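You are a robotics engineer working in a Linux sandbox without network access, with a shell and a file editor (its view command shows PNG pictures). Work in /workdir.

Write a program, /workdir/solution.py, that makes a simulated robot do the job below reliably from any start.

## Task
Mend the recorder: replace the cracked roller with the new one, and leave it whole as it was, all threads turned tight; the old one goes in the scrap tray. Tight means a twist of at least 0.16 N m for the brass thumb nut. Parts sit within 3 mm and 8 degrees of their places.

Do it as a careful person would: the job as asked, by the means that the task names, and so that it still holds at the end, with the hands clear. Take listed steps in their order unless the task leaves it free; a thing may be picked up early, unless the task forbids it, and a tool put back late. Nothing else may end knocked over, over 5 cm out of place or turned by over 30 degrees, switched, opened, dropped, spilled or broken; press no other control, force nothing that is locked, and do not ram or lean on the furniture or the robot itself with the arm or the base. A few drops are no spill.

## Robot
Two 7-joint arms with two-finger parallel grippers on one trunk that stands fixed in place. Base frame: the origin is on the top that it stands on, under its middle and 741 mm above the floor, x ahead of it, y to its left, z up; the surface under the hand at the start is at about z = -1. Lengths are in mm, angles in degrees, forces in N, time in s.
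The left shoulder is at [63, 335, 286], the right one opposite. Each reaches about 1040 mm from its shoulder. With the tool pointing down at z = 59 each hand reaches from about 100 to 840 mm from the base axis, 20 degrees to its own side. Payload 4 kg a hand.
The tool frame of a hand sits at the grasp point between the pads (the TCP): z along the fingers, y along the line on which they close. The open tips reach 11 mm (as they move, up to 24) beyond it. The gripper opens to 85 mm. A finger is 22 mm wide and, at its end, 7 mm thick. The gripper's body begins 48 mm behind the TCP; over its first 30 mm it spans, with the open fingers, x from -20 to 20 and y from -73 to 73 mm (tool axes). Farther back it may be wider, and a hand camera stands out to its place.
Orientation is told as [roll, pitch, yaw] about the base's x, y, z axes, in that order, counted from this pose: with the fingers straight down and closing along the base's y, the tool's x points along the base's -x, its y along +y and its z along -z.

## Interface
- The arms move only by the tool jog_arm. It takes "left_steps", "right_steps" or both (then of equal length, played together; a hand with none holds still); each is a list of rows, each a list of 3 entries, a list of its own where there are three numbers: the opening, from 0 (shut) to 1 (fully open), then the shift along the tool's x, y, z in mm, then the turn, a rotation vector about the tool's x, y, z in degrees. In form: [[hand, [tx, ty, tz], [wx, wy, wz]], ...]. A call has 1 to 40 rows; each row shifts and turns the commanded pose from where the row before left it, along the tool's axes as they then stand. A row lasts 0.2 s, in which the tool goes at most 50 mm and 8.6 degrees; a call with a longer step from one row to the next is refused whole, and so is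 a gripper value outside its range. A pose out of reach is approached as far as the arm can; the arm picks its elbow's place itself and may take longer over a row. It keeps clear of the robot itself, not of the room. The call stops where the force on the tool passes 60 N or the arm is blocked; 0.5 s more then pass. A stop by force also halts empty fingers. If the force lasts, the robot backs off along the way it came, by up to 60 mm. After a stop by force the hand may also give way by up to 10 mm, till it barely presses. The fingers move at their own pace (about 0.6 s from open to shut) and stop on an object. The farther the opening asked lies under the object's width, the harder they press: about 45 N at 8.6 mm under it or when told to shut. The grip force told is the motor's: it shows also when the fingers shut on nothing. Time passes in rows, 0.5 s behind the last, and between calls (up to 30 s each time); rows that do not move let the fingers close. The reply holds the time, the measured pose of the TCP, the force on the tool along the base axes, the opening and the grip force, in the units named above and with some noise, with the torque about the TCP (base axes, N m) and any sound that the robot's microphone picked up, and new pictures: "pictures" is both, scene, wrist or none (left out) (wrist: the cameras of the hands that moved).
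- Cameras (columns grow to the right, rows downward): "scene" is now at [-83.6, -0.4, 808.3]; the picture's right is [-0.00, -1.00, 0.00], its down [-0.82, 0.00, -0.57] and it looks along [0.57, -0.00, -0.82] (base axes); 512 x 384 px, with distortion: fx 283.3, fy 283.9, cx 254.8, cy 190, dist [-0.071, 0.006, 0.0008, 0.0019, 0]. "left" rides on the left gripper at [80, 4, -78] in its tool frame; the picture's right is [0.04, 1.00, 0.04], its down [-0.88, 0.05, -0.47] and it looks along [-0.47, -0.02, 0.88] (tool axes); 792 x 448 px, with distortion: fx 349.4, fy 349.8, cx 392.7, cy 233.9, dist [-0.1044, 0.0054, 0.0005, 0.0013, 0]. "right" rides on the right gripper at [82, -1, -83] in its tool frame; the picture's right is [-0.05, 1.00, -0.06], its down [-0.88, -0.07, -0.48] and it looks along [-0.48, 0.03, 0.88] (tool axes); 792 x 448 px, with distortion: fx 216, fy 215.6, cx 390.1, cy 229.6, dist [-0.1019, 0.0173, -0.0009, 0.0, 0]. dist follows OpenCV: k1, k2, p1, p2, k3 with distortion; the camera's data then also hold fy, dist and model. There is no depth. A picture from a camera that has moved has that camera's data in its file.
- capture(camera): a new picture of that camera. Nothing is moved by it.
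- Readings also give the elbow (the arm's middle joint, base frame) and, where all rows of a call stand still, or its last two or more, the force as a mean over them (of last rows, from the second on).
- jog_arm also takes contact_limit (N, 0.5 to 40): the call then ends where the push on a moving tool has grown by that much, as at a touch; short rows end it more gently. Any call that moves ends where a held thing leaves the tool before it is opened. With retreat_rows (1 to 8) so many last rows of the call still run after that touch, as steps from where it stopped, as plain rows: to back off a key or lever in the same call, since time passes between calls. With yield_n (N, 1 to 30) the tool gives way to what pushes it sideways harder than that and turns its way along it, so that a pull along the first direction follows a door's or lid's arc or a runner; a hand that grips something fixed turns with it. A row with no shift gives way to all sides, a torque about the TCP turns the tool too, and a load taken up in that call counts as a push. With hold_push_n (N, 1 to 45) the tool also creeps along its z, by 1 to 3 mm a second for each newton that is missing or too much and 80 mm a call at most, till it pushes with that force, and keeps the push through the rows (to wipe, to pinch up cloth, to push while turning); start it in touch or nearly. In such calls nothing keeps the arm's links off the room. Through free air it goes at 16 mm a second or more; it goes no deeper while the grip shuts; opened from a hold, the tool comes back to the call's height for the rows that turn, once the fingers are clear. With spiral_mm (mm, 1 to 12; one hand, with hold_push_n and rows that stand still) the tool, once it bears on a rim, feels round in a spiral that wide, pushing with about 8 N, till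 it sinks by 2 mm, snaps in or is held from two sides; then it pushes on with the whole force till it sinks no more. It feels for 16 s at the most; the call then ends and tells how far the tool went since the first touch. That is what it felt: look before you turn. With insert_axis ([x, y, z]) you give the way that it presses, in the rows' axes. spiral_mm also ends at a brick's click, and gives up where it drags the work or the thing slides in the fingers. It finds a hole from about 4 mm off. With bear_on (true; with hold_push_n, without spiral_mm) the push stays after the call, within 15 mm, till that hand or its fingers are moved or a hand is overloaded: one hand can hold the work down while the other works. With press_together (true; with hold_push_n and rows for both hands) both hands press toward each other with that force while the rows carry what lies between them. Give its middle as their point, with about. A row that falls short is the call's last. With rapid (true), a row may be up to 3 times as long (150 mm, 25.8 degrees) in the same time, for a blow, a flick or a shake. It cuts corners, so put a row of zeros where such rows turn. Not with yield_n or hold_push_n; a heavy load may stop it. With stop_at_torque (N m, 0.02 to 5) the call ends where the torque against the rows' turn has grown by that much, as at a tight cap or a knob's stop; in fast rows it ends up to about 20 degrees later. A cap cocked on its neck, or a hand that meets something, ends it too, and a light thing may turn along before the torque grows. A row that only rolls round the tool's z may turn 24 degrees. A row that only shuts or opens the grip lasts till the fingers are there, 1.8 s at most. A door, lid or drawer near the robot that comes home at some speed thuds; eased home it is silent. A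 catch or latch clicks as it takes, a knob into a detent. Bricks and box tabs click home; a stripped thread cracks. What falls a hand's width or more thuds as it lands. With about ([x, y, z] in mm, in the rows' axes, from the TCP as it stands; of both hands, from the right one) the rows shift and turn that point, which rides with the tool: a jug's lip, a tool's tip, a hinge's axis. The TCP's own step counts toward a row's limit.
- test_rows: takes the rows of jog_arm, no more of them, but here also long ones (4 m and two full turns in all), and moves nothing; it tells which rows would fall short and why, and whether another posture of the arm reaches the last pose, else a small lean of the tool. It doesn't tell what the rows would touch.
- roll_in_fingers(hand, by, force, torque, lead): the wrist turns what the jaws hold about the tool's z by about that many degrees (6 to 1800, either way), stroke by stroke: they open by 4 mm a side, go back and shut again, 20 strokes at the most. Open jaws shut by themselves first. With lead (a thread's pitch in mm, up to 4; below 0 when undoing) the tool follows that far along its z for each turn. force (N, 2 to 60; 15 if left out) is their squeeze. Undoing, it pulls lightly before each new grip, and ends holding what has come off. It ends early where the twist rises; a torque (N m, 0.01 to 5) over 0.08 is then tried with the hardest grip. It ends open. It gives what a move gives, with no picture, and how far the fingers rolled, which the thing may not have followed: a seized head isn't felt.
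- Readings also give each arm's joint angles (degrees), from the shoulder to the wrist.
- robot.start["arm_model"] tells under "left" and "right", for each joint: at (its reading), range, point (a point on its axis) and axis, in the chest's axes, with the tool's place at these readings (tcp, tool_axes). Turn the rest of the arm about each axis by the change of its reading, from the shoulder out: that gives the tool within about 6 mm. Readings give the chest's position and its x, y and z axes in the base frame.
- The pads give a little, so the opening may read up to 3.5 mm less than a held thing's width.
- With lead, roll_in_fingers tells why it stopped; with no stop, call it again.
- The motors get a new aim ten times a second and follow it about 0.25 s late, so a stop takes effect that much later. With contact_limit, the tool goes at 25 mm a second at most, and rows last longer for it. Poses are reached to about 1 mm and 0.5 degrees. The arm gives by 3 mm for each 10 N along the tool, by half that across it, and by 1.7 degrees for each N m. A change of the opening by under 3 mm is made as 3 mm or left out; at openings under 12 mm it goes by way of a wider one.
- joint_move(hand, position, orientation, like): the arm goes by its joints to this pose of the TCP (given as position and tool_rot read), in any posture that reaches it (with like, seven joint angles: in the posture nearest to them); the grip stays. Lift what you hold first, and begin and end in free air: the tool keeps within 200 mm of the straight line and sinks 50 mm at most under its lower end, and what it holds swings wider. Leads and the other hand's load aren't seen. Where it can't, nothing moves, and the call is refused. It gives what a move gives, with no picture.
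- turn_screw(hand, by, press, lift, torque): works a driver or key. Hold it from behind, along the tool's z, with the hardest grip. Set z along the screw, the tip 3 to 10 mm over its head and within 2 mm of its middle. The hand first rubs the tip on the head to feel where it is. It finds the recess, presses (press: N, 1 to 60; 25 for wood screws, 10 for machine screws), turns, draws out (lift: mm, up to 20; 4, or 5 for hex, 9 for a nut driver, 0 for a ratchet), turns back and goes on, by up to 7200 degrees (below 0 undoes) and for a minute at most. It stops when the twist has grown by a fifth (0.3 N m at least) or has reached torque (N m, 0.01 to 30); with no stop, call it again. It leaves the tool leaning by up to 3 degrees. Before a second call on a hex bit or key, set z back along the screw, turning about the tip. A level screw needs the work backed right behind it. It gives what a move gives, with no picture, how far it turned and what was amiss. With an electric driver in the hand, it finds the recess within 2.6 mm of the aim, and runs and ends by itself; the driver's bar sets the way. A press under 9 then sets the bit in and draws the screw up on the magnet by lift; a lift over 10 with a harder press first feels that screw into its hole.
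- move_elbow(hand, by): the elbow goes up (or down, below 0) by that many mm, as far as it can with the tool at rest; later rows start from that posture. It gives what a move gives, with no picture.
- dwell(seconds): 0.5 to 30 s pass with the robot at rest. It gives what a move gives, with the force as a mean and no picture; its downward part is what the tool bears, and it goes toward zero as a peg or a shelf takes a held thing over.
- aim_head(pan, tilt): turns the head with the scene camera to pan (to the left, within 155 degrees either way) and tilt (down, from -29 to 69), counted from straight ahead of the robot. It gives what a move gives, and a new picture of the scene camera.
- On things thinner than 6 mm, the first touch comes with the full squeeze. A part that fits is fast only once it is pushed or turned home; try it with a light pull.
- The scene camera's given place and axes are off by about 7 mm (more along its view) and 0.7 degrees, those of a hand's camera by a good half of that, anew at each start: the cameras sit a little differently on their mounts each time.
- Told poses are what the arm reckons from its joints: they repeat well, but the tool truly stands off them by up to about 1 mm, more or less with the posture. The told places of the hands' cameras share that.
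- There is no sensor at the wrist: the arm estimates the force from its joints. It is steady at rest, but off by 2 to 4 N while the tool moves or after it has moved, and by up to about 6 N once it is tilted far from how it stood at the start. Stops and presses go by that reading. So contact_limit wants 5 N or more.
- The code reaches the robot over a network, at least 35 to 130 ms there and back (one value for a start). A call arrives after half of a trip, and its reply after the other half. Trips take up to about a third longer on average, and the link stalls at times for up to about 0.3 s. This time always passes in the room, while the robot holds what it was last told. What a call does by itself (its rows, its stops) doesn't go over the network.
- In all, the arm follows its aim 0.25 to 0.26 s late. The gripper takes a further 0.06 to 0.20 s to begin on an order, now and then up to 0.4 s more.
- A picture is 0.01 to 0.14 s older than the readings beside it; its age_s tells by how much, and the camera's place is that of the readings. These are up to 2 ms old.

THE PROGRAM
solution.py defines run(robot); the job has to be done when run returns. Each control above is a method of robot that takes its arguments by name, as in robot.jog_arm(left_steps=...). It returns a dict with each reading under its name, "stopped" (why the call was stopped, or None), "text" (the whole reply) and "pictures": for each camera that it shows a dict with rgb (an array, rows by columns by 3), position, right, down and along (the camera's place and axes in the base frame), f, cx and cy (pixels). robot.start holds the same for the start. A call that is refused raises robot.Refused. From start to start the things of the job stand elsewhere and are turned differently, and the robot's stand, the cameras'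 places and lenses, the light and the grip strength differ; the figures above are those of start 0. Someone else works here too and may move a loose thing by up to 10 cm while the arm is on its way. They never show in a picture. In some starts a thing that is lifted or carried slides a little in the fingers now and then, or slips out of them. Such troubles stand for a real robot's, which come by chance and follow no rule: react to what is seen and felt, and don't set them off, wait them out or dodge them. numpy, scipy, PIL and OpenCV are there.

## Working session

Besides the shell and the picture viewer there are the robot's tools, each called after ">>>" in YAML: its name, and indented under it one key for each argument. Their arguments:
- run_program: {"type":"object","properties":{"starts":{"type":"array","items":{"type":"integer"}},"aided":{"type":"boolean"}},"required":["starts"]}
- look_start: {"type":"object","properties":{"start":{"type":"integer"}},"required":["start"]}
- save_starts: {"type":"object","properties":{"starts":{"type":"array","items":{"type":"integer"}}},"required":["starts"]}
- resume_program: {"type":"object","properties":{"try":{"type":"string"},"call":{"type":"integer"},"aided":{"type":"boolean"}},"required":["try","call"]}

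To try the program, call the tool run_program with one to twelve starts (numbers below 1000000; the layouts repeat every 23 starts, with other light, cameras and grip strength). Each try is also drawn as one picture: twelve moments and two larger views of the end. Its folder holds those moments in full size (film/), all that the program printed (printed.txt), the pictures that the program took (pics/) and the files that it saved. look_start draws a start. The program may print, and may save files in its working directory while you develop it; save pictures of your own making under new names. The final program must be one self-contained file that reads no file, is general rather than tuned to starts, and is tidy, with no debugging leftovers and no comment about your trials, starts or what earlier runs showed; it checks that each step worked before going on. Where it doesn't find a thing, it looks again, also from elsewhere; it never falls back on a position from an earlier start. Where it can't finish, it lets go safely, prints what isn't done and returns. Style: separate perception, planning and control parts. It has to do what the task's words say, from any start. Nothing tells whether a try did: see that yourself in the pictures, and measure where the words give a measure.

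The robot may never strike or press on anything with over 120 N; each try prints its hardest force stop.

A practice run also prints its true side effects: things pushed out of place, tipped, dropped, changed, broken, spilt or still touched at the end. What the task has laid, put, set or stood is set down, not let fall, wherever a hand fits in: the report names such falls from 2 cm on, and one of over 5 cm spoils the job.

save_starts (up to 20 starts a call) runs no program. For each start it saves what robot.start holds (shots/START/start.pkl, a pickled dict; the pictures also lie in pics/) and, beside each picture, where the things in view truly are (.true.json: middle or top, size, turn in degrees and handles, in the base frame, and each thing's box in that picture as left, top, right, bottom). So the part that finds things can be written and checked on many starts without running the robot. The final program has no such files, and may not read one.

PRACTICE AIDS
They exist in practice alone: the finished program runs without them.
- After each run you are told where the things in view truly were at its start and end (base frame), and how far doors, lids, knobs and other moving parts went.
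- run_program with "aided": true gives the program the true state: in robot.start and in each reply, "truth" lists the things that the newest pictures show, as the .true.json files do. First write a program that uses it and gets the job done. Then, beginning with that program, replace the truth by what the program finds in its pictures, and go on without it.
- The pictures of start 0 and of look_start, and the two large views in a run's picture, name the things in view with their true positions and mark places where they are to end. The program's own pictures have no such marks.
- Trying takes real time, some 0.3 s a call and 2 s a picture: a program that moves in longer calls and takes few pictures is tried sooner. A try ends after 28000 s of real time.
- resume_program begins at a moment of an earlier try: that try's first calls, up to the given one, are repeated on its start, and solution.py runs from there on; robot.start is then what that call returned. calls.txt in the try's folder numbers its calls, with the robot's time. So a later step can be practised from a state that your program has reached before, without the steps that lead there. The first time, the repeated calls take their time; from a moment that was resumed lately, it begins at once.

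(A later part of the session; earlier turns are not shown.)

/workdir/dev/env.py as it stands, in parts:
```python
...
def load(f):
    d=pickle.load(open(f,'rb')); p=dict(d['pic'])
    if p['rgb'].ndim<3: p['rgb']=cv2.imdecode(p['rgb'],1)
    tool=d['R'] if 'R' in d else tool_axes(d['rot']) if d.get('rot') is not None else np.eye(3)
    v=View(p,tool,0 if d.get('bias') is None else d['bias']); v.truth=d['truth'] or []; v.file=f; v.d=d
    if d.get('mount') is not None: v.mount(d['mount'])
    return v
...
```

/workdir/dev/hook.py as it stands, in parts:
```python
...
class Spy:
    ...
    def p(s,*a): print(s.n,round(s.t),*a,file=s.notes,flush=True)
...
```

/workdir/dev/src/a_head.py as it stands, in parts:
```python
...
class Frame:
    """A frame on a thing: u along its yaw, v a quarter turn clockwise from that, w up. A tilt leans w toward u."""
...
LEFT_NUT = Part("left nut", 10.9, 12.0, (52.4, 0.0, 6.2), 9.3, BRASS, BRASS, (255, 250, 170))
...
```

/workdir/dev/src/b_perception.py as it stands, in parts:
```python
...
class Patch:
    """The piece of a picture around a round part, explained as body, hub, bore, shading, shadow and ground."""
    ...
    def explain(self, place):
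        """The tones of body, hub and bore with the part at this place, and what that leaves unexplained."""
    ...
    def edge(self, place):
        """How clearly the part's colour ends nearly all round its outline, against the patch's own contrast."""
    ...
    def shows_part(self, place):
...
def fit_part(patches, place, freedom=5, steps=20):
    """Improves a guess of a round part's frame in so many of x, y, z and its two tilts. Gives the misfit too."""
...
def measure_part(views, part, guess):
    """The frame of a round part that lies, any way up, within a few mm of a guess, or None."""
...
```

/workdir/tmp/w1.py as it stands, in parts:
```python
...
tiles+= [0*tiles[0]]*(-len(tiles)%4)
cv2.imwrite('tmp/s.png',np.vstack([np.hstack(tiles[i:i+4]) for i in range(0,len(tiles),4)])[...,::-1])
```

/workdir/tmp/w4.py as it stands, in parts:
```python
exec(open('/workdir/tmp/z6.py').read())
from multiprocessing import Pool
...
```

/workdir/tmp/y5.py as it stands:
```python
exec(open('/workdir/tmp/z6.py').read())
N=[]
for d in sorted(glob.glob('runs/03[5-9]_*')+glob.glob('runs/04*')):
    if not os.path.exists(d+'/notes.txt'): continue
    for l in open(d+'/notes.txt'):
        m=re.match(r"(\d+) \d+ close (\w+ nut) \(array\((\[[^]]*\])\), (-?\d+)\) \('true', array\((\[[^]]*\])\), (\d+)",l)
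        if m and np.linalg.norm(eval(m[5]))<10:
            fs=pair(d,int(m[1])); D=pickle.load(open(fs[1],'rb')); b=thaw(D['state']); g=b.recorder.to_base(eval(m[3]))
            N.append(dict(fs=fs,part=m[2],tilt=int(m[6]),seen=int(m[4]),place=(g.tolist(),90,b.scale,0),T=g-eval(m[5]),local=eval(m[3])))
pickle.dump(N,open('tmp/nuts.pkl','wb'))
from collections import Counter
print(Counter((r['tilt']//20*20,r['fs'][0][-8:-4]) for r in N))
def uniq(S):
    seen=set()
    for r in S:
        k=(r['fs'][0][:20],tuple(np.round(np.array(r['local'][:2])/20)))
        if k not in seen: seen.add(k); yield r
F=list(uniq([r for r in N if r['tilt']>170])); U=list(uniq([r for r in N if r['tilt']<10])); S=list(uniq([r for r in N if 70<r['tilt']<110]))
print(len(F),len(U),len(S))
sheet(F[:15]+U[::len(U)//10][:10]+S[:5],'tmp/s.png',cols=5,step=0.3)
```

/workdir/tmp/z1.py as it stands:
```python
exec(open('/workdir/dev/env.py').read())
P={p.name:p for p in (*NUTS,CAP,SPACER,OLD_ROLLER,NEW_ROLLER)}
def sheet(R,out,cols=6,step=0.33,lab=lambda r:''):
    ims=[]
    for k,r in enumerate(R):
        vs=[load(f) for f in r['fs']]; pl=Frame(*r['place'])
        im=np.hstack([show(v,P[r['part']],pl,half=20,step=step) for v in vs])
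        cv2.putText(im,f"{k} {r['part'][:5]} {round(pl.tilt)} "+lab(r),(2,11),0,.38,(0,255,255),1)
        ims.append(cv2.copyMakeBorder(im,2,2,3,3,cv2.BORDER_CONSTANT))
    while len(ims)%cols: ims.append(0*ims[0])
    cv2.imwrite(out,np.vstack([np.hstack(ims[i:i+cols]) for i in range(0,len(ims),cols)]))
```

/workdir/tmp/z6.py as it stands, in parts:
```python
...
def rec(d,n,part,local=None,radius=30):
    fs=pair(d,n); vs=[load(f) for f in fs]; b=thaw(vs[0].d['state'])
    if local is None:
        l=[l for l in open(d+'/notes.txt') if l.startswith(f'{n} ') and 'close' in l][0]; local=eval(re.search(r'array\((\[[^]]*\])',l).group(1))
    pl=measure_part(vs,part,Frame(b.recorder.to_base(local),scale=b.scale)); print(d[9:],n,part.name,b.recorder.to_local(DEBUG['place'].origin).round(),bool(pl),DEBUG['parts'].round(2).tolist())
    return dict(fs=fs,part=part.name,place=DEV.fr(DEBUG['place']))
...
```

>>> run_program:
  starts: [141,142,143,144,145,146,147,148,149,150,151,152]
  aided: true

```text
start 141: the program ran to its end; ended at 1435 s after 894 calls; force stops 0; side effects: none; picture: runs/048_start141/film.png
truly, at the start (base frame, mm): new roller middle [566.0, -196.0, 22.0], turned 40.0 degrees; head cover middle [576.0, 56.0, 101.0], turned 103.0 degrees; brass thumb nut middle [588.0, 5.0, 127.0], turned 103.0 degrees; brass thumb nut middle [563.0, 108.0, 127.0], turned 103.0 degrees; reel scrap top [472.0, -212.0, 15.0], turned -80.0 degrees; scrap tray middle [472.0, -212.0, 22.0], turned -80.0 degrees; recorder leaflet middle [256.0, 39.0, 129.0], turned 87.0 degrees; reel tape recorder middle [519.0, 43.0, 70.0], turned 103.0 degrees; tour t-shirt middle [342.0, -469.0, 34.0], its own corners (two of the hem, then the upper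 outer ends) [[315.0, -410.0, 1.0], [364.0, -459.0, 1.0], [335.0, -575.0, 1.0], [304.0, -495.0, 0.0]], the middle of its top edge [321.0, -486.0, 76.0], 17% lying open; recorder project board middle [541.0, 25.0, 11.0], turned 92.0 degrees
truly, at the end (base frame, mm): head cover middle [576.0, 54.0, 101.0], turned 103.0 degrees; brass thumb nut middle [588.0, 4.0, 127.0], turned -9.0 degrees; brass thumb nut middle [564.0, 106.0, 127.0], turned 126.0 degrees; cracked roller middle [473.0, -212.0, 20.0], turned 50.0 degrees; reel scrap top [473.0, -214.0, 15.0], turned -81.0 degrees; tour t-shirt middle [342.0, -469.0, 34.0], its own corners (two of the hem, then the upper outer ends) [[315.0, -410.0, 1.0], [364.0, -459.0, 1.0], [335.0, -575.0, 1.0], [304.0, -495.0, 0.0]], the middle of its top edge [321.0, -486.0, 76.0], 17% lying open; red patch plug middle [487.0, 468.0, 6.0], turned -14.0 degrees; red patch plug middle [388.0, 509.0, 6.0], turned 155.0 degrees; orange patch plug middle [349.0, 463.0, 6.0], turned 3.0 degrees; orange patch plug middle [298.0, 481.0, 6.0], turned 142.0 degrees; orange patch lead middle [355.0, 572.0, 2.0]; red patch lead middle [478.0, 587.0, 2.0]; scrap tray middle [473.0, -214.0, 22.0], turned -81.0 degrees
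The new roller is in, the recorder is whole again and the cracked roller is in the scrap tray.

start 142: the program ran to its end; ended at 1567 s after 882 calls; force stops 0; side effects: none; picture: runs/048_start142/film.png
truly, at the start (base frame, mm): new roller middle [567.0, -285.0, 17.0], turned -56.0 degrees; head cover middle [564.0, -94.0, 105.0], turned 86.0 degrees; brass thumb nut middle [560.0, -148.0, 131.0], turned 86.0 degrees; brass thumb nut middle [568.0, -40.0, 131.0], turned 86.0 degrees; reel scrap top [419.0, -359.0, 15.0], turned 3.0 degrees; scrap tray middle [419.0, -359.0, 22.0], turned 3.0 degrees; reel tape recorder middle [503.0, -90.0, 73.0], turned 86.0 degrees; tour t-shirt middle [290.0, -587.0, 35.0], its own corners (two of the hem, then the upper outer ends) [[267.0, -526.0, 1.0], [313.0, -578.0, 1.0], [276.0, -692.0, 1.0], [250.0, -610.0, 1.0]], the middle of its top edge [268.0, -602.0, 76.0], 17% lying open; recorder leaflet middle [228.0, -65.0, 129.0], turned 81.0 degrees; recorder project board middle [524.0, -108.0, 12.0], turned 88.0 degrees
truly, at the end (base frame, mm): head cover middle [566.0, -95.0, 105.0], turned 86.0 degrees; brass thumb nut middle [561.0, -148.0, 131.0], turned 88.0 degrees; brass thumb nut middle [570.0, -40.0, 131.0], turned 63.0 degrees; cracked roller middle [420.0, -359.0, 21.0], turned -4.0 degrees; reel scrap top [420.0, -359.0, 15.0], turned 3.0 degrees; scrap tray middle [420.0, -359.0, 22.0], turned 3.0 degrees; red patch lead middle [431.0, 452.0, 2.0]; orange patch lead middle [375.0, 447.0, 2.0]; red patch plug middle [455.0, 351.0, 7.0], turned -5.0 degrees; red patch plug middle [429.0, 335.0, 7.0], turned -6.0 degrees; orange patch plug middle [390.0, 336.0, 7.0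], turned -10.0 degrees; orange patch plug middle [354.0, 337.0, 7.0], turned -169.0 degrees; tour t-shirt middle [290.0, -587.0, 35.0], its own corners (two of the hem, then the upper outer ends) [[267.0, -526.0, 1.0], [313.0, -578.0, 1.0], [276.0, -692.0, 1.0], [250.0, -610.0, 1.0]], the middle of its top edge [268.0, -602.0, 76.0], 17% lying open
The new roller is in, the recorder is whole again and the cracked roller is in the scrap tray.

start 143: the program ran to its end; ended at 1798 s after 1238 calls; force stops 0; side effects: none; picture: runs/048_start143/film.png
truly, at the start (base frame, mm): new roller middle [504.0, -164.0, 9.0], turned -3.0 degrees; head cover middle [561.0, 0.0, 93.0], turned 84.0 degrees; brass thumb nut middle [555.0, -52.0, 119.0], turned 84.0 degrees; brass thumb nut middle [567.0, 52.0, 119.0], turned 84.0 degrees; reel scrap top [406.0, -202.0, 8.0], turned 175.0 degrees; scrap tray middle [406.0, -202.0, 15.0], turned 175.0 degrees; recorder leaflet middle [186.0, 18.0, 115.0], turned 83.0 degrees; reel tape recorder middle [503.0, 6.0, 63.0], turned 84.0 degrees; recorder project board middle [512.0, 3.0, 4.0], turned 87.0 degrees; tour t-shirt middle [267.0, -471.0, 27.0], its own corners (two of the hem, then the upper outer ends) [[246.0, -410.0, -7.0], [290.0, -463.0, -7.0], [251.0, -576.0, -6.0], [227.0, -493.0, -7.0]], the middle of its top edge [245.0, -486.0, 69.0], 17% lying open
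truly, at the end (base frame, mm): head cover middle [561.0, 1.0, 93.0], turned 84.0 degrees; brass thumb nut middle [555.0, -52.0, 119.0], turned 122.0 degrees; brass thumb nut middle [567.0, 53.0, 119.0], turned -105.0 degrees; cracked roller middle [407.0, -203.0, 13.0], turned -12.0 degrees; reel scrap top [406.0, -203.0, 8.0], turned 175.0 degrees; red patch plug middle [429.0, 448.0, -1.0], turned -174.0 degrees; red patch plug middle [464.0, 446.0, -1.0], turned -39.0 degrees; orange patch plug middle [389.0, 450.0, -1.0], turned -12.0 degrees; tour t-shirt middle [267.0, -471.0, 27.0], its own corners (two of the hem, then the upper outer ends) [[246.0, -410.0, -7.0], [290.0, -463.0, -7.0], [251.0, -576.0, -6.0], [227.0, -493.0, -7.0]], the middle of its top edge [245.0, -486.0, 69.0], 17% lying open; orange patch plug middle [354.0, 452.0, -1.0], turned -168.0 degrees; red patch lead middle [452.0, 556.0, -5.0]; orange patch lead middle [377.0, 561.0, -5.0]; scrap tray middle [406.0, -203.0, 15.0], turned 175.0 degrees
The new roller is in, the recorder is whole again and the cracked roller is in the scrap tray.

start 144: the program ran to its end; ended at 1475 s after 874 calls; force stops 0; side effects: none; picture: runs/048_start144/film.png
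truly, at the start (base frame, mm): head cover middle [558.0, -38.0, 96.0], turned 79.0 degrees; brass thumb nut middle [548.0, -90.0, 122.0], turned 79.0 degrees; brass thumb nut middle [568.0, 14.0, 122.0], turned 79.0 degrees; reel scrap top [513.0, -339.0, 11.0], turned -174.0 degrees; recorder leaflet middle [207.0, -27.0, 120.0], turned 100.0 degrees; reel tape recorder middle [501.0, -27.0, 65.0], turned 79.0 degrees
truly, at the end (base frame, mm): head cover middle [558.0, -38.0, 96.0], turned 80.0 degrees; brass thumb nut middle [548.0, -89.0, 122.0], turned -48.0 degrees; brass thumb nut middle [567.0, 15.0, 122.0], turned 69.0 degrees; cracked roller middle [513.0, -341.0, 17.0], turned -2.0 degrees; reel scrap top [513.0, -341.0, 11.0], turned -174.0 degrees; orange patch plug middle [417.0, 413.0, 1.0], turned -12.0 degrees; red patch plug middle [456.0, 410.0, 1.0], turned -14.0 degrees; orange patch plug middle [381.0, 417.0, 1.0], turned -174.0 degrees; red patch plug middle [487.0, 423.0, 1.0], turned 174.0 degrees; tour t-shirt middle [262.0, -503.0, 29.0], its own corners (two of the hem, then the upper outer ends) [[243.0, -441.0, -5.0], [286.0, -495.0, -5.0], [242.0, -607.0, -4.0], [221.0, -523.0, -5.0]], the middle of its top edge [239.0, -516.0, 71.0], 17% lying open; scrap tray middle [513.0, -341.0, 18.0], turned -174.0 degrees; orange patch lead middle [408.0, 525.0, -3.0]; red patch lead middle [475.0, 526.0, -3.0]
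The new roller is in, the recorder is whole again and the cracked roller is in the scrap tray.

start 145: the program ran to its end; ended at 1442 s after 906 calls; force stops 0; side effects: none; picture: runs/048_start145/film.png
truly, at the start (base frame, mm): new roller middle [592.0, -146.0, 14.0], turned 19.0 degrees; head cover middle [548.0, 161.0, 101.0], turned 102.0 degrees; brass thumb nut middle [560.0, 108.0, 128.0], turned 102.0 degrees; brass thumb nut middle [536.0, 214.0, 128.0], turned 102.0 degrees; reel scrap top [445.0, -123.0, 12.0], turned 37.0 degrees; scrap tray middle [445.0, -123.0, 19.0], turned 37.0 degrees; reel tape recorder middle [489.0, 148.0, 70.0], turned 102.0 degrees; recorder project board middle [501.0, 134.0, 9.0], turned 96.0 degrees; recorder leaflet middle [203.0, 31.0, 120.0], turned 94.0 degrees; tour t-shirt middle [336.0, -373.0, 31.0], its own corners (two of the hem, then the upper outer ends) [[305.0, -316.0, -2.0], [357.0, -361.0, -2.0], [336.0, -479.0, -2.0], [300.0, -401.0, -3.0]], the middle of its top edge [316.0, -391.0, 73.0], 17% lying open; red patch plug middle [361.0, 553.0, 3.0], turned -150.0 degrees; red patch plug middle [346.0, 560.0, 3.0], turned -47.0 degrees; orange patch plug middle [307.0, 555.0, 3.0], turned -3.0 degrees
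truly, at the end (base frame, mm): head cover middle [550.0, 160.0, 101.0], turned 102.0 degrees; brass thumb nut middle [561.0, 107.0, 128.0], turned -107.0 degrees; brass thumb nut middle [538.0, 214.0, 128.0], turned -5.0 degrees; cracked roller middle [445.0, -123.0, 18.0], turned 8.0 degrees; reel scrap top [446.0, -124.0, 12.0], turned 37.0 degrees; tour t-shirt middle [336.0, -373.0, 31.0], its own corners (two of the hem, then the upper outer ends) [[305.0, -316.0, -2.0], [357.0, -361.0, -2.0], [336.0, -479.0, -2.0], [300.0, -401.0, -3.0]], the middle of its top edge [316.0, -391.0, 73.0], 17% lying open; red patch plug middle [361.0, 553.0, 3.0], turned -150.0 degrees; red patch plug middle [346.0, 560.0, 3.0], turned -47.0 degrees; orange patch plug middle [307.0, 555.0, 3.0], turned -3.0 degrees; orange patch plug middle [271.0, 552.0, 3.0], turned -160.0 degrees; red patch lead middle [350.0, 666.0, -1.0]
The new roller is in, the recorder is whole again and the cracked roller is in the scrap tray.

start 146: the program ran to its end; ended at 1444 s after 889 calls; force stops 0; side effects: none; picture: runs/048_start146/film.png
truly, at the start (base frame, mm): new roller middle [645.0, -57.0, 12.0], turned 79.0 degrees; head cover middle [569.0, 24.0, 95.0], turned 85.0 degrees; brass thumb nut middle [565.0, -28.0, 121.0], turned 85.0 degrees; brass thumb nut middle [573.0, 75.0, 121.0], turned 85.0 degrees; reel scrap top [443.0, -193.0, 10.0], turned 147.0 degrees; reel tape recorder middle [512.0, 28.0, 65.0], turned 85.0 degrees; scrap tray middle [443.0, -193.0, 17.0], turned 147.0 degrees; recorder project board middle [517.0, 36.0, 7.0], turned 92.0 degrees; recorder leaflet middle [232.0, -61.0, 124.0], turned 92.0 degrees; tour t-shirt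 middle [318.0, -459.0, 30.0], its own corners (two of the hem, then the upper outer ends) [[291.0, -400.0, -4.0], [340.0, -448.0, -4.0], [311.0, -565.0, -3.0], [279.0, -484.0, -4.0]], the middle of its top edge [296.0, -475.0, 72.0], 17% lying open; red patch plug middle [429.0, 472.0, 2.0], turned -28.0 degrees; red patch plug middle [393.0, 471.0, 2.0], turned -171.0 degrees; orange patch plug middle [354.0, 470.0, 2.0], turned -5.0 degrees; orange patch plug middle [318.0, 468.0, 2.0], turned -166.0 degrees
truly, at the end (base frame, mm): head cover middle [570.0, 23.0, 95.0], turned 85.0 degrees; brass thumb nut middle [566.0, -29.0, 121.0], turned 73.0 degrees; brass thumb nut middle [574.0, 75.0, 121.0], turned -105.0 degrees; cracked roller middle [446.0, -191.0, 16.0], turned -39.0 degrees; reel scrap top [444.0, -194.0, 10.0], turned 147.0 degrees; tour t-shirt middle [318.0, -459.0, 30.0], its own corners (two of the hem, then the upper outer ends) [[291.0, -400.0, -4.0], [340.0, -448.0, -4.0], [311.0, -565.0, -3.0], [279.0, -484.0, -4.0]], the middle of its top edge [296.0, -475.0, 72.0], 17% lying open; red patch plug middle [429.0, 472.0, 2.0], turned -28.0 degrees; red patch plug middle [393.0, 471.0, 2.0], turned -171.0 degrees; orange patch plug middle [354.0, 470.0, 2.0], turned -5.0 degrees; orange patch plug middle [318.0, 468.0, 2.0], turned -166.0 degrees; red patch lead middle [406.0, 581.0, -2.0]; orange patch lead middle [331.0, 579.0, -2.0]; scrap tray middle [444.0, -194.0, 17.0], turned 147.0 degrees
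The new roller is in, the recorder is whole again and the cracked roller is in the scrap tray.

start 147: the program ran to its end; ended at 1477 s after 983 calls; force stops 0; side effects: none; picture: runs/048_start147/film.png
truly, at the start (base frame, mm): new roller middle [527.0, -193.0, 15.0], turned 164.0 degrees; head cover middle [570.0, 32.0, 98.0], turned 90.0 degrees; brass thumb nut middle [570.0, -20.0, 123.0], turned 90.0 degrees; brass thumb nut middle [570.0, 84.0, 123.0], turned 90.0 degrees; reel scrap top [659.0, -183.0, 13.0], turned -110.0 degrees; recorder leaflet middle [211.0, 57.0, 128.0], turned 83.0 degrees; reel tape recorder middle [513.0, 32.0, 68.0], turned 90.0 degrees; scrap tray middle [659.0, -183.0, 20.0], turned -110.0 degrees; tour t-shirt middle [330.0, -444.0, 33.0], its own corners (two of the hem, then the upper outer ends) [[304.0, -385.0, -1.0], [353.0, -434.0, -1.0], [322.0, -550.0, -1.0], [292.0, -470.0, -1.0]], the middle of its top edge [309.0, -461.0, 75.0], 17% lying open; recorder project board middle [537.0, 47.0, 10.0], turned 91.0 degrees
truly, at the end (base frame, mm): head cover middle [569.0, 32.0, 98.0], turned 90.0 degrees; brass thumb nut middle [481.0, 254.0, 15.0], turned -30.0 degrees; brass thumb nut middle [569.0, 85.0, 123.0], turned -178.0 degrees; cracked roller middle [659.0, -180.0, 19.0], turned 60.0 degrees; reel scrap top [660.0, -182.0, 13.0], turned -110.0 degrees; tour t-shirt middle [330.0, -444.0, 33.0], its own corners (two of the hem, then the upper outer ends) [[304.0, -385.0, -1.0], [353.0, -434.0, -1.0], [322.0, -550.0, -1.0], [292.0, -470.0, -1.0]], the middle of its top edge [309.0, -461.0, 75.0], 17% lying open; red patch plug middle [419.0, 486.0, 4.0], turned -168.0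 degrees; red patch plug middle [455.0, 487.0, 4.0], turned -40.0 degrees; orange patch plug middle [379.0, 485.0, 4.0], turned -8.0 degrees; orange patch plug middle [344.0, 484.0, 4.0], turned -160.0 degrees; red patch lead middle [434.0, 594.0, 1.0]; orange patch lead middle [358.0, 593.0, 1.0]
Could not screw on the right nut: the fingers did not get hold of it. Not done: screw on the right nut, free hands.

start 148: the program ran to its end; ended at 1486 s after 881 calls; force stops 0; side effects: none; picture: runs/048_start148/film.png
truly, at the start (base frame, mm): new roller middle [568.0, -303.0, 11.0], turned 84.0 degrees; head cover middle [572.0, -14.0, 97.0], turned 85.0 degrees; brass thumb nut middle [567.0, -68.0, 124.0], turned 85.0 degrees; brass thumb nut middle [577.0, 39.0, 124.0], turned 85.0 degrees; reel scrap top [434.0, -224.0, 9.0], turned -163.0 degrees; reel tape recorder middle [513.0, -9.0, 66.0], turned 85.0 degrees; scrap tray middle [434.0, -224.0, 16.0], turned -163.0 degrees; recorder project board middle [516.0, -15.0, 7.0], turned 88.0 degrees; recorder leaflet middle [206.0, 56.0, 120.0], turned 81.0 degrees; tour t-shirt middle [281.0, -493.0, 29.0], its own corners (two of the hem, then the upper outer ends) [[258.0, -433.0, -4.0], [304.0, -485.0, -4.0], [266.0, -599.0, -4.0], [241.0, -516.0, -5.0]], the middle of its top edge [258.0, -508.0, 71.0], 17% lying open
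truly, at the end (base frame, mm): head cover middle [573.0, -15.0, 97.0], turned 84.0 degrees; brass thumb nut middle [567.0, -68.0, 124.0], turned -164.0 degrees; brass thumb nut middle [578.0, 38.0, 124.0], turned -29.0 degrees; cracked roller middle [432.0, -225.0, 15.0], turned 1.0 degrees; reel scrap top [434.0, -225.0, 9.0], turned -163.0 degrees; red patch plug middle [423.0, 428.0, 1.0], turned -179.0 degrees; red patch plug middle [459.0, 426.0, 1.0], turned -16.0 degrees; tour t-shirt middle [281.0, -493.0, 29.0], its own corners (two of the hem, then the upper outer ends) [[258.0, -433.0, -4.0], [304.0, -485.0, -4.0], [266.0, -599.0, -4.0], [241.0, -516.0, -5.0]], the middle of its top edge [258.0, -508.0, 71.0], 17% lying open; orange patch plug middle [346.0, 429.0, 1.0], turned 2.0 degrees; orange patch plug middle [353.0, 382.0, 1.0], turned 166.0 degrees; orange patch lead middle [378.0, 508.0, -3.0]; red patch lead middle [446.0, 537.0, -3.0]; scrap tray middle [434.0, -225.0, 16.0], turned -163.0 degrees
The new roller is in, the recorder is whole again and the cracked roller is in the scrap tray.

start 149: the program ran to its end; ended at 1497 s after 886 calls; force stops 0; side effects: none; picture: runs/048_start149/film.png
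truly, at the start (base frame, mm): new roller middle [562.0, -203.0, 14.0], turned -9.0 degrees; head cover middle [566.0, -30.0, 101.0], turned 86.0 degrees; brass thumb nut middle [562.0, -84.0, 128.0], turned 86.0 degrees; brass thumb nut middle [569.0, 25.0, 128.0], turned 86.0 degrees; reel scrap top [435.0, -296.0, 12.0], turned -164.0 degrees; recorder leaflet middle [198.0, 8.0, 122.0], turned 97.0 degrees; reel tape recorder middle [505.0, -26.0, 70.0], turned 86.0 degrees; scrap tray middle [435.0, -296.0, 18.0], turned -164.0 degrees; recorder project board middle [514.0, -21.0, 9.0], turned 86.0 degrees; tour t-shirt middle [264.0, -492.0, 31.0], its own corners (two of the hem, then the upper outer ends) [[244.0, -430.0, -2.0], [287.0, -484.0, -2.0], [246.0, -596.0, -2.0], [224.0, -513.0, -3.0]], the middle of its top edge [241.0, -506.0, 73.0], 17% lying open
truly, at the end (base frame, mm): head cover middle [567.0, -30.0, 101.0], turned 86.0 degrees; brass thumb nut middle [563.0, -84.0, 128.0], turned -41.0 degrees; brass thumb nut middle [570.0, 25.0, 128.0], turned 78.0 degrees; cracked roller middle [436.0, -296.0, 17.0], turned 21.0 degrees; reel scrap top [435.0, -296.0, 12.0], turned -164.0 degrees; red patch plug middle [435.0, 424.0, 3.0], turned -176.0 degrees; orange patch plug middle [396.0, 427.0, 3.0], turned -12.0 degrees; red patch plug middle [471.0, 422.0, 3.0], turned -32.0 degrees; orange patch plug middle [361.0, 429.0, 3.0], turned -173.0 degrees; tour t-shirt middle [264.0, -492.0, 31.0], its own corners (two of the hem, then the upper outer ends) [[244.0, -430.0, -2.0], [287.0, -484.0, -2.0], [246.0, -596.0, -2.0], [224.0, -513.0, -3.0]], the middle of its top edge [241.0, -506.0, 73.0], 17% lying open; red patch lead middle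 [461.0, 534.0, -1.0]; orange patch lead middle [385.0, 539.0, -1.0]; scrap tray middle [435.0, -296.0, 18.0], turned -164.0 degrees
The new roller is in, the recorder is whole again and the cracked roller is in the scrap tray.

start 150: the program ran to its end; ended at 1355 s after 797 calls; force stops 0; side effects: none; picture: runs/048_start150/film.png
truly, at the start (base frame, mm): new roller middle [527.0, -248.0, 10.0], turned -169.0 degrees; head cover middle [572.0, -1.0, 98.0], turned 83.0 degrees; brass thumb nut middle [565.0, -56.0, 126.0], turned 83.0 degrees; brass thumb nut middle [578.0, 54.0, 126.0], turned 83.0 degrees; reel scrap top [439.0, -213.0, 8.0], turned -105.0 degrees; recorder leaflet middle [241.0, 23.0, 120.0], turned 94.0 degrees; scrap tray middle [439.0, -213.0, 15.0], turned -105.0 degrees; reel tape recorder middle [511.0, 6.0, 66.0], turned 83.0 degrees; tour t-shirt middle [316.0, -463.0, 27.0], its own corners (two of the hem, then the upper outer ends) [[293.0, -403.0, -7.0], [339.0, -454.0, -7.0], [303.0, -568.0, -7.0], [276.0, -487.0, -7.0]], the middle of its top edge [294.0, -478.0, 69.0], 17% lying open; recorder project board middle [544.0, 19.0, 5.0], turned 89.0 degrees
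truly, at the end (base frame, mm): head cover middle [572.0, -1.0, 98.0], turned 83.0 degrees; brass thumb nut middle [566.0, -56.0, 126.0], turned -24.0 degrees; brass thumb nut middle [579.0, 54.0, 126.0], turned 88.0 degrees; cracked roller middle [438.0, -213.0, 14.0], turned 21.0 degrees; reel scrap top [439.0, -214.0, 8.0], turned -105.0 degrees; tour t-shirt middle [316.0, -463.0, 27.0], its own corners (two of the hem, then the upper outer ends) [[293.0, -403.0, -7.0], [339.0, -454.0, -7.0], [303.0, -568.0, -7.0], [276.0, -487.0, -7.0]], the middle of its top edge [294.0, -478.0, 69.0], 17% lying open; red patch plug middle [445.0, 460.0, -1.0], turned -173.0 degrees; orange patch plug middle [406.0, 461.0, -1.0], turned -9.0 degrees; red patch plug middle [481.0, 459.0, -1.0], turned -32.0 degrees; orange patch plug middle [370.0, 462.0, -1.0], turned -169.0 degrees; red patch lead middle [465.0, 570.0, -5.0]; orange patch lead middle [390.0, 572.0, -5.0]; scrap tray middle [439.0, -214.0, 15.0], turned -105.0 degrees
The new roller is in, the recorder is whole again and the cracked roller is in the scrap tray.

start 151: the program ran to its end; ended at 1295 s after 776 calls; force stops 0; side effects: none; picture: runs/048_start151/film.png
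truly, at the start (base frame, mm): new roller middle [627.0, -152.0, 14.0], turned -44.0 degrees; head cover middle [552.0, 78.0, 97.0], turned 94.0 degrees; brass thumb nut middle [556.0, 26.0, 123.0], turned 94.0 degrees; brass thumb nut middle [548.0, 129.0, 123.0], turned 94.0 degrees; reel scrap top [606.0, -256.0, 12.0], turned 158.0 degrees; reel tape recorder middle [495.0, 73.0, 67.0], turned 94.0 degrees; recorder project board middle [517.0, 59.0, 9.0], turned 95.0 degrees; recorder leaflet middle [200.0, -19.0, 121.0], turned 89.0 degrees; tour t-shirt middle [345.0, -446.0, 32.0], its own corners (two of the hem, then the upper outer ends) [[315.0, -388.0, -1.0], [367.0, -434.0, -1.0], [344.0, -552.0, -1.0], [308.0, -474.0, -2.0]], the middle of its top edge [325.0, -463.0, 74.0], 17% lying open; scrap tray middle [606.0, -256.0, 19.0], turned 158.0 degrees
truly, at the end (base frame, mm): head cover middle [552.0, 77.0, 97.0], turned 94.0 degrees; brass thumb nut middle [555.0, 26.0, 123.0], turned 158.0 degrees; brass thumb nut middle [548.0, 129.0, 123.0], turned -17.0 degrees; cracked roller middle [606.0, -257.0, 18.0], turned 98.0 degrees; reel scrap top [607.0, -256.0, 12.0], turned 158.0 degrees; tour t-shirt middle [345.0, -446.0, 32.0], its own corners (two of the hem, then the upper outer ends) [[315.0, -388.0, -1.0], [367.0, -434.0, -1.0], [344.0, -552.0, -1.0], [308.0, -474.0, -2.0]], the middle of its top edge [325.0, -463.0, 74.0], 17% lying open; red patch plug middle [398.0, 472.0, 4.0], turned -149.0 degrees; red patch plug middle [408.0, 522.0, 4.0], turned -123.0 degrees; orange patch plug middle [327.0, 484.0, 4.0], turned 5.0 degrees; orange patch plug middle [293.0, 481.0, 4.0], turned -161.0 degrees; red patch lead middle [308.0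, 547.0, 5.0]; orange patch lead middle [300.0, 591.0, 0.0]
The new roller is in, the recorder is whole again and the cracked roller is in the scrap tray.

start 152: the program ran to its end; ended at 1464 s after 892 calls; force stops 0; side effects: none; picture: runs/048_start152/film.png
truly, at the start (base frame, mm): new roller middle [527.0, -122.0, 19.0], turned -22.0 degrees; head cover middle [544.0, 76.0, 101.0], turned 109.0 degrees; brass thumb nut middle [561.0, 26.0, 127.0], turned 109.0 degrees; brass thumb nut middle [527.0, 126.0, 127.0], turned 109.0 degrees; reel scrap top [530.0, -237.0, 14.0], turned -32.0 degrees; recorder leaflet middle [198.0, 64.0, 122.0], turned 92.0 degrees; reel tape recorder middle [489.0, 57.0, 70.0], turned 109.0 degrees; scrap tray middle [530.0, -237.0, 20.0], turned -32.0 degrees
truly, at the end (base frame, mm): head cover middle [545.0, 75.0, 101.0], turned 109.0 degrees; brass thumb nut middle [561.0, 26.0, 127.0], turned -157.0 degrees; brass thumb nut middle [527.0, 126.0, 127.0], turned -158.0 degrees; cracked roller middle [529.0, -237.0, 20.0], turned 103.0 degrees; reel scrap top [530.0, -237.0, 14.0], turned -32.0 degrees; tour t-shirt middle [335.0, -437.0, 34.0], its own corners (two of the hem, then the upper outer ends) [[303.0, -380.0, 0.0], [356.0, -425.0, 0.0], [337.0, -543.0, 0.0], [299.0, -465.0, 0.0]], the middle of its top edge [315.0, -455.0, 76.0], 17% lying open; red patch plug middle [369.0, 501.0, 6.0], turned -28.0 degrees; red patch plug middle [333.0, 496.0, 6.0], turned -164.0 degrees; orange patch plug middle [295.0, 492.0, 6.0], turned -3.0 degrees; orange patch plug middle [259.0, 487.0, 6.0], turned -157.0 degrees; red patch lead middle [338.0, 607.0, 2.0]; scrap tray middle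 [530.0, -237.0, 20.0], turned -32.0 degrees; orange patch lead middle [263.0, 598.0, 2.0]
The new roller is in, the recorder is whole again and the cracked roller is in the scrap tray.
```

```bash
cd /workdir && python dev/audit.py 'runs/048_*' | cut -c1-230; sed -n '/screw_on right nut/,$p' runs/048_start147/notes.txt | cut -c1-200; grep "set down right nut" runs/048_start147/notes.txt; head -4 runs/048_start147/notes.txt
```

```text
048_start141 ['4:0.34', '7:0.436'] new 1.1/0 cap 1.3/0 spa 1.3/0 | pop snap | 
048_start142 ['4:0.334', '5:0.377'] new 0.2/0 cap 0.2/0 spa 0.3/0 | pop snap | 283 pull_off cap: slipped out of the fingers
048_start143 ['12:0.299', '12:0.325'] new 1.0/0 cap 1.1/0 spa 1.0/0 | pop snap | 
048_start144 ['5:0.407', '4:0.327'] new 1.9/0 cap 1.6/0 spa 1.6/0 | pop snap | 392 fit spacer: ers did not get hold of it
048_start145 ['5:0.389', '5:0.438'] new 0.4/0 cap 0.6/0 spa 0.3/0 | pop snap | 
048_start146 ['4:0.354', '5:0.535'] new 1.0/0 cap 1.4/0 spa 1.3/0 | pop snap | 
048_start147 ['7:0.43'] new 1.3/0 cap 1.3/0 spa 1.2/0 | pop snap thud | 139 unscrew left nut: slipped out of the fingers; 369 fit new roller: ers did not get hold of it; 790 screw_on right nut: ers did not get hold of it; 817 scre
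048_start148 ['4:0.418', '4:0.411'] new 1.2/0 cap 1.3/0 spa 0.8/0 | pop snap | 420 fit new roller: it does not go on
048_start149 ['5:0.394', '4:0.382'] new 0.4/0 cap 0.4/0 spa 0.8/0 | pop snap | 534 screw_on left nut: slipped out of the fingers
048_start150 ['4:0.491', '4:0.497'] new 1.0/0 cap 0.6/0 spa 0.7/0 | pop snap | 
048_start151 ['4:0.377', '4:0.442'] new 0.5/0 cap 1.3/0 spa 1.3/0 | pop snap | 
048_start152 ['4:0.35', '5:0.42'] new 0.7/0 cap 1.5/0 spa 1.4/0 | pop snap | 
775 1201 == 13 screw_on right nut
783 1209 close right nut (array([ 223.,  -95., -112.]), 79) ('true', array([-5.81,  0.26, -8.81]), 0) 1
788 1217 pick failed True 31.2 [-0.09 -0.16  5.7 ]
790 1219 SETBACK Setback('the fingers did not get hold of it') persist>screw_on>start_thread>put_on>fetch>pick_up>take_hold
800 1234 search right nut None ('true', array([ 223.,  -89., -103.]), 0) 1
800 1234  lead right nut (array([ 223.,  -89., -103.]), 0) ('true', array([-0.12,  0.14,  0.34]), 0) 1
805 1242 close right nut (array([ 224.,  -95., -112.]), 78) ('true', array([-5.77,  1.02, -8.46]), 0) 1
810 1246 close right nut (array([ 223.,  -95., -112.]), 78) ('true', array([-5.82,  0.12, -8.5 ]), 0) 1
815 1253 pick failed True 31.7 [-0.08 -0.42  5.29]
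817 1256 SETBACK Setback('the fingers did not get hold of it') persist>screw_on>start_thread>put_on>fetch>pick_up>take_hold
826 1268 search right nut None ('true', array([ 223.,  -89., -103.]), 0) 1
826 1268  lead right nut (array([ 223.,  -89., -104.]), 0) ('true', array([-0.21,  0.13, -0.79]), 0) 1
831 1276 close right nut (array([ 224.,  -95., -112.]), 79) ('true', array([-5.62,  1.19, -8.85]), 0) 1
836 1280 close right nut (array([ 223.,  -94., -111.]), 78) ('true', array([-5.03,  0.44, -7.8 ]), 0) 1
841 1288 pick failed True 31.9 [ 0.63 -0.14  4.6 ]
843 1290 SETBACK Setback('the fingers did not get hold of it') persist>screw_on>start_thread>put_on>fetch>pick_up>take_hold
853 1303 search right nut None ('true', array([ 223.,  -90., -103.]), 0) 1
853 1303  lead right nut (array([ 223.,  -90., -103.]), 0) ('true', array([-0.09,  0.21,  0.49]), 0) 1
858 1311 close right nut (array([ 224.,  -94., -110.]), 79) ('true', array([-4.52,  1.24, -6.16]), 0) 1
863 1316 close right nut (array([ 223.,  -95., -112.]), 78) ('true', array([-5.74,  0.16, -9.06]), 0) 1
868 1323 pick failed True 31.2 [-0.06  0.14  5.85]
870 1326 SETBACK Setback('the fingers did not get hold of it') persist>screw_on>start_thread>put_on>fetch>pick_up>take_hold
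881 1342 search right nut None ('true', array([ 223.,  -90., -103.]), 0) 1
881 1342  lead right nut (array([ 223.,  -90., -104.]), 0) ('true', array([-0.42,  0.28, -0.27]), 0) 1
886 1350 close right nut (array([ 224.,  -94., -111.]), 80) ('true', array([-4.78,  1.72, -7.47]), 0) 1
891 1354 close right nut (array([ 223.,  -95., -112.]), 79) ('true', array([-5.73,  0.44, -8.49]), 0) 1
896 1362 pick failed True 31.7 [0.93 0.46 5.28]
898 1364 SETBACK Setback('the fingers did not get hold of it') persist>screw_on>start_thread>put_on>fetch>pick_up>take_hold
907 1378 search right nut None ('true', array([ 223.,  -89., -103.]), 0) 1
907 1378  lead right nut (array([ 223.,  -90., -102.]), 0) ('true', array([-0.06,  0.27,  0.81]), 0) 1
912 1386 close right nut (array([ 224.,  -94., -110.]), 78) ('true', array([-4.25,  1.11, -6.53]), 0) 1
917 1391 close right nut (array([ 223.,  -95., -112.]), 78) ('true', array([-5.44,  0.38, -8.28]), 0) 1
922 1398 pick failed True 31.7 [ 0.14 -0.08  5.27]
924 1401 SETBACK Setback('the fingers did not get hold of it') persist>screw_on>start_thread>put_on>fetch>pick_up>take_hold
934 1415 search right nut None ('true', array([ 223.,  -89., -103.]), 0) 1
934 1415  lead right nut (array([ 223.,  -89., -104.]), 0) ('true', array([-0.17,  0.47, -0.36]), 0) 1
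939 1422 close right nut (array([ 225.,  -94., -111.]), 80) ('true', array([-5.17,  1.83, -7.81]), 0) 1
944 1428 close right nut (array([ 222.,  -95., -112.]), 76) ('true', array([-5.56, -1.2 , -8.8 ]), 0) 1
950 1436 pick failed True 31.9 [ 0.96 -0.3   5.59]
952 1438 SETBACK Setback('the fingers did not get hold of it') persist>screw_on>start_thread>put_on>fetch>pick_up>take_hold
961 1451 search right nut None ('true', array([ 223.,  -90., -103.]), 0) 1
961 1451  lead right nut (array([ 223.,  -90., -102.]), 0) ('true', array([-0.12,  0.3 ,  0.86]), 0) 1
966 1458 close right nut (array([ 224.,  -94., -110.]), 81) ('true', array([-4.7 ,  1.42, -6.14]), 0) 1
971 1463 close right nut (array([ 223.,  -95., -112.]), 78) ('true', array([-5.62,  0.46, -8.54]), 0) 1
976 1470 pick failed True 31.2 [0.22 0.24 5.43]
978 1473 SETBACK Setback('the fingers did not get hold of it') persist>screw_on>start_thread>put_on>fetch>pick_up>take_hold
978 1473 FAILED ['mend', 'persist']
219 405 set down right nut [221.93 -89.56] [  0.   0. 169.] True [-0.19  0.84 -0.62]
2 0 == 0 get_bearings
31 50 recorder [569.99  32.   117.1 ] 89.8 0.988 (array([570.,  32., 117.]), 90.0) [-2.09 -3.41  4.89 -0.13 -0.01  0.05] 9
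53 77 right [570.43  32.07 117.1 ] 89.85 0.99 (array([570.,  32., 117.]), 90.0) [ 0.69  4.73  5.58  0.07 -0.03  0.1 ] 7
56 81 == 1 find_supplies
```

```bash
cd /workdir && cat > tmp/w7.py <<'E'
exec(open('/workdir/tmp/z6.py').read())
d='runs/048_start147'
R=[rec(d,n,LEFT_NUT,(223,-89,-103)) for n in (783,805,836)]
R+=[dict(r,place=([481,254,15.3],90,.988,0)) for r in R]
sheet(R,'tmp/s.png',cols=3,step=0.2)
vs=[load(f) for f in R[0]['fs']]
for pl,fr in ((R[0]['place'],5),(R[3]['place'],3)):
    pl=Frame(*pl); ps=[Patch(v,LEFT_NUT,pl) for v in vs]; m,pl=fit_part(ps,pl,fr); print(m,pl.origin,pl.tilt,[(np.sum(p.explain(pl)[1]**2).round(3),round(p.edge(pl),2),p.shows_part(pl)) for p in ps],vs[0].focal)
E
python tmp/w7.py; grep -B6 -A6 SETBACK runs/048_start144/notes.txt | cut -c1-170;  grep -m2 -B5 -A4 SETBACK runs/048_start147/notes.txt | tail -10 | cut -c1-170; grep -B7 -A7 SETBACK runs/048_start148/notes.txt | cut -c1-170
```

```text
start147 783 left nut [ 223.  -95. -112.] True [[0.57, 0.19, 1.0, -1.53, 0.31], [1.28, 0.1, 1.0, -0.17, 0.64]]
start147 805 left nut [ 224.  -95. -112.] True [[0.56, 0.21, 1.0, -0.92, 0.32], [1.38, 0.08, 1.0, -0.12, 0.63]]
start147 836 left nut [ 223.  -94. -111.] True [[0.53, 0.23, 1.0, -1.25, 0.3], [1.35, 0.09, 1.0, -0.13, 0.64]]
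0.14597427558208914 [475.14 254.29   6.11] 78.86454690981135 [(np.float64(0.196), np.float64(0.59), np.False_), (np.float64(0.096), np.float64(1.28), np.True_)] [239.8 240.2]
0.21909411425978373 [479.5  253.85  12.3 ] 0.0 [(np.float64(0.32), np.float64(0.52), np.True_), (np.float64(0.118), np.float64(1.23), np.True_)] [239.8 240.2]
361 672 picked new roller r w 22.4 [-0.2 -0.  20.1] 0 (array([ 0.72,  0.51, -1.19]), 0)
368 681 over the post new roller r w 22.4 [-0.2 -0.  20.1] 0 (array([ 0.02,  0.89, -1.79]), 0)
370 688 put on new roller True [-0.15 -0.13 -0.1 ]
374 695 == 9 fit spacer
382 706 close spacer (array([ 186.,  -97., -106.]), 0) ('true', array([-0.61,  0.44, -0.85]), 0) 1
390 721 pick failed False 9.2 [ 0.5   0.34 -0.17]
392 724 SETBACK Setback('the fingers did not get hold of it') persist>fit>put_on>fetch>pick_up>take_hold
402 742 search spacer None ('true', array([ 239., -150., -105.]), 0) 1
402 742  lead spacer (array([ 240., -150., -105.]), 0) ('true', array([-0.58,  0.57,  0.38]), 0) 1
408 751 close spacer (array([ 240., -151., -106.]), 0) ('true', array([-0.95,  0.86, -1.22]), 0) 1
413 755 close spacer (array([ 240., -151., -107.]), 0) ('true', array([-1.25,  0.83, -1.94]), 0) 1
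421 764 picked spacer l w 14.3 [-0.5   0.   22.76] 0 (array([ 1.11, -0.26, -1.06]), 0)
429 775 over the post spacer l w 14.3 [-0.5   0.   22.76] 0 (array([ 0.51,  1.21, -1.16]), 0)
341 589 set down cracked roller [-216.96   90.22] [  0.   0. 179.] True [ 1.09  1.16 -0.08]
349 597 in tray cracked roller (array([-215.,   92.,  -97.]), 0) ('true', array([1.07, 0.46, 2.6 ]), 0) 1
349 597 == 8 fit new roller
361 620 close new roller (array([-229.,  -42., -105.]), 0) ('true', array([-0.29,  0.03, -2.17]), 0) 1
367 628 pick failed False 16.7 [-0.21 -0.28 -0.37]
369 631 SETBACK Setback('the fingers did not get hold of it') persist>fit>put_on>fetch>pick_up>take_hold
380 648 search new roller None ('true', array([-201., -136., -103.]), 0) 1
380 648  lead new roller (array([-200., -136., -106.]), 0) ('true', array([ 0.12,  1.27, -2.19]), 0) 1
386 657 close new roller (array([-200., -136., -105.]), 0) ('true', array([-0.47,  0.43, -1.66]), 0) 1
391 664 close new roller (array([-200., -136., -104.]), 0) ('true', array([-0.21,  0.62, -1.12]), 0) 1
402 703 close new roller (array([-281.,   22., -105.]), 0) ('true', array([-1.74,  0.92, -1.12]), 0) 1
409 711 picked new roller r w 22.8 [-0.67 -0.   20.51] 0 (array([ 1.8 ,  0.36, -0.1 ]), 0)
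415 719 over the post new roller r w 22.8 [-0.67 -0.   20.51] 0 (array([ 0.7 ,  0.67, -0.91]), 0)
417 723 put on new roller True [ 0.8  -0.02 24.28]
418 732   ! fit>put_on the right tool went since the first touch: [-5.0, -1.7, 0.0]
418 732   ! fit>put_on stopped in row 5 (right hand): it sank and bears again, or is held from two sides
420 735 spiral new roller True [-4.2  -1.72 24.18]
420 735 SETBACK Setback('it does not go on') persist>fit>put_on
427 747 set down new roller [-282.    -69.02] [  0.   0. 260.] True [ 1.42 -0.02  0.64]
433 758 follow (array([-0.5 ,  0.05,  0.  ]), 0.0)
440 768 search new roller None ('true', array([-282.,  -66., -104.]), 0) 1
440 768  lead new roller (array([-281.,  -68., -102.]), 0) ('true', array([-2.25,  1.22,  1.89]), 0) 1
445 776 close new roller (array([-282.,  -68., -104.]), 0) ('true', array([-1.81,  0.85, -0.35]), 0) 1
450 781 close new roller (array([-282.,  -67., -104.]), 0) ('true', array([-1.56,  0.48, -0.08]), 0) 1
456 788 picked new roller r w 22.0 [ 0.16  0.   20.51] 0 (array([ 1.43,  1.16, -0.11]), 0)
```

View /workdir/tmp/s.png

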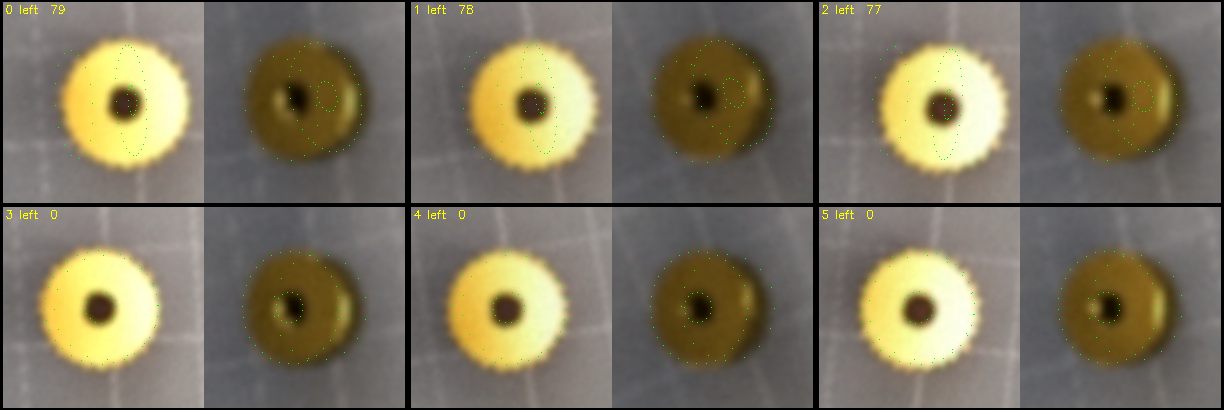

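```bash
cd /workdir && cat > tmp/w8.py <<'E'
exec(open('/workdir/tmp/z6.py').read())
from multiprocessing import Pool
N=pickle.load(open('tmp/nuts.pkl','rb'))
def work(r):
    vs=[load(f) for f in r['fs']]; g=r['T']+np.random.default_rng(1).uniform(-2,2,3)
    pl=measure_part(vs,LEFT_NUT,Frame(g,scale=r['place'][2]))
    return pl and (pl.origin-r['T'],pl.tilt)
if __name__=='__main__':
    with Pool(2) as p: O=p.map(work,N,4)
    pickle.dump(O,open(sys.argv[1],'wb'))
    for name,lo,hi in (('up',0,20),('side',60,120),('mid',120,160),('flip',160,181)):
        S=[(r,o) for r,o in zip(N,O) if lo<=r['tilt']<hi]
        f=lambda t:min(t,180-t) if name in('side','mid') else t
        good=[o for r,o in S if o and abs(f(o[1])-f(r['tilt']))<25]
        print(name,len(S),'none',sum(not o for r,o in S),'good',len(good),'xy',np.percentile([np.hypot(*o[0][:2]) for o in good],[50,90,100]),'z',np.percentile([o[0][2] for o in good],[0,5,50,95,100]))
E
python tmp/y5.py && time python tmp/w8.py tmp/o_old.pkl
```

```text
Counter({(0, 'left'): 413, (80, 'left'): 71, (180, 'left'): 48, (140, 'left'): 14, (100, 'left'): 14, (0, 'ight'): 13})
29 262 29
up 426 none 0 good 419 xy [0.68 1.17 2.11] z [-2.7  -1.65  0.14  1.99  3.21]
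side 85 none 4 good 80 xy [1.65 2.59 3.58] z [-5.55 -4.62 -1.26  0.87  1.45]Traceback (most recent call last):
  File "/workdir/tmp/w8.py", line 15, in <module>
    print(name,len(S),'none',sum(not o for r,o in S),'good',len(good),'xy',np.percentile([np.hypot(*o[0][:2]) for o in good],[50,90,100]),'z',np.percentile([o[0][2] for o in good],[0,5,50,95,100]))
                                                                           ~~~~~~~~~~~~~^^^^^^^^^^^^^^^^^^^^^^^^^^^^^^^^^^^^^^^^^^^^^^^^^
    return _quantile_unchecked(
        a, q, axis, out, overwrite_input, method, keepdims, weights)
    return _ureduce(a,
                    func=_quantile_ureduce_func,
    ...<5 lines>...
                    overwrite_input=overwrite_input,
                    method=method)
    r = func(a, **kwargs)
    result = _quantile(arr,
                       quantiles=q,
    ...<2 lines>...
                       out=out,
                       weights=wgt)
    slices_having_nans = np.isnan(arr[-1, ...])
                                  ~~~^^^^^^^^^
IndexError: index -1 is out of bounds for axis 0 with size 0

real	5m34.194s
user	11m1.884s
sys	0m1.033s
```

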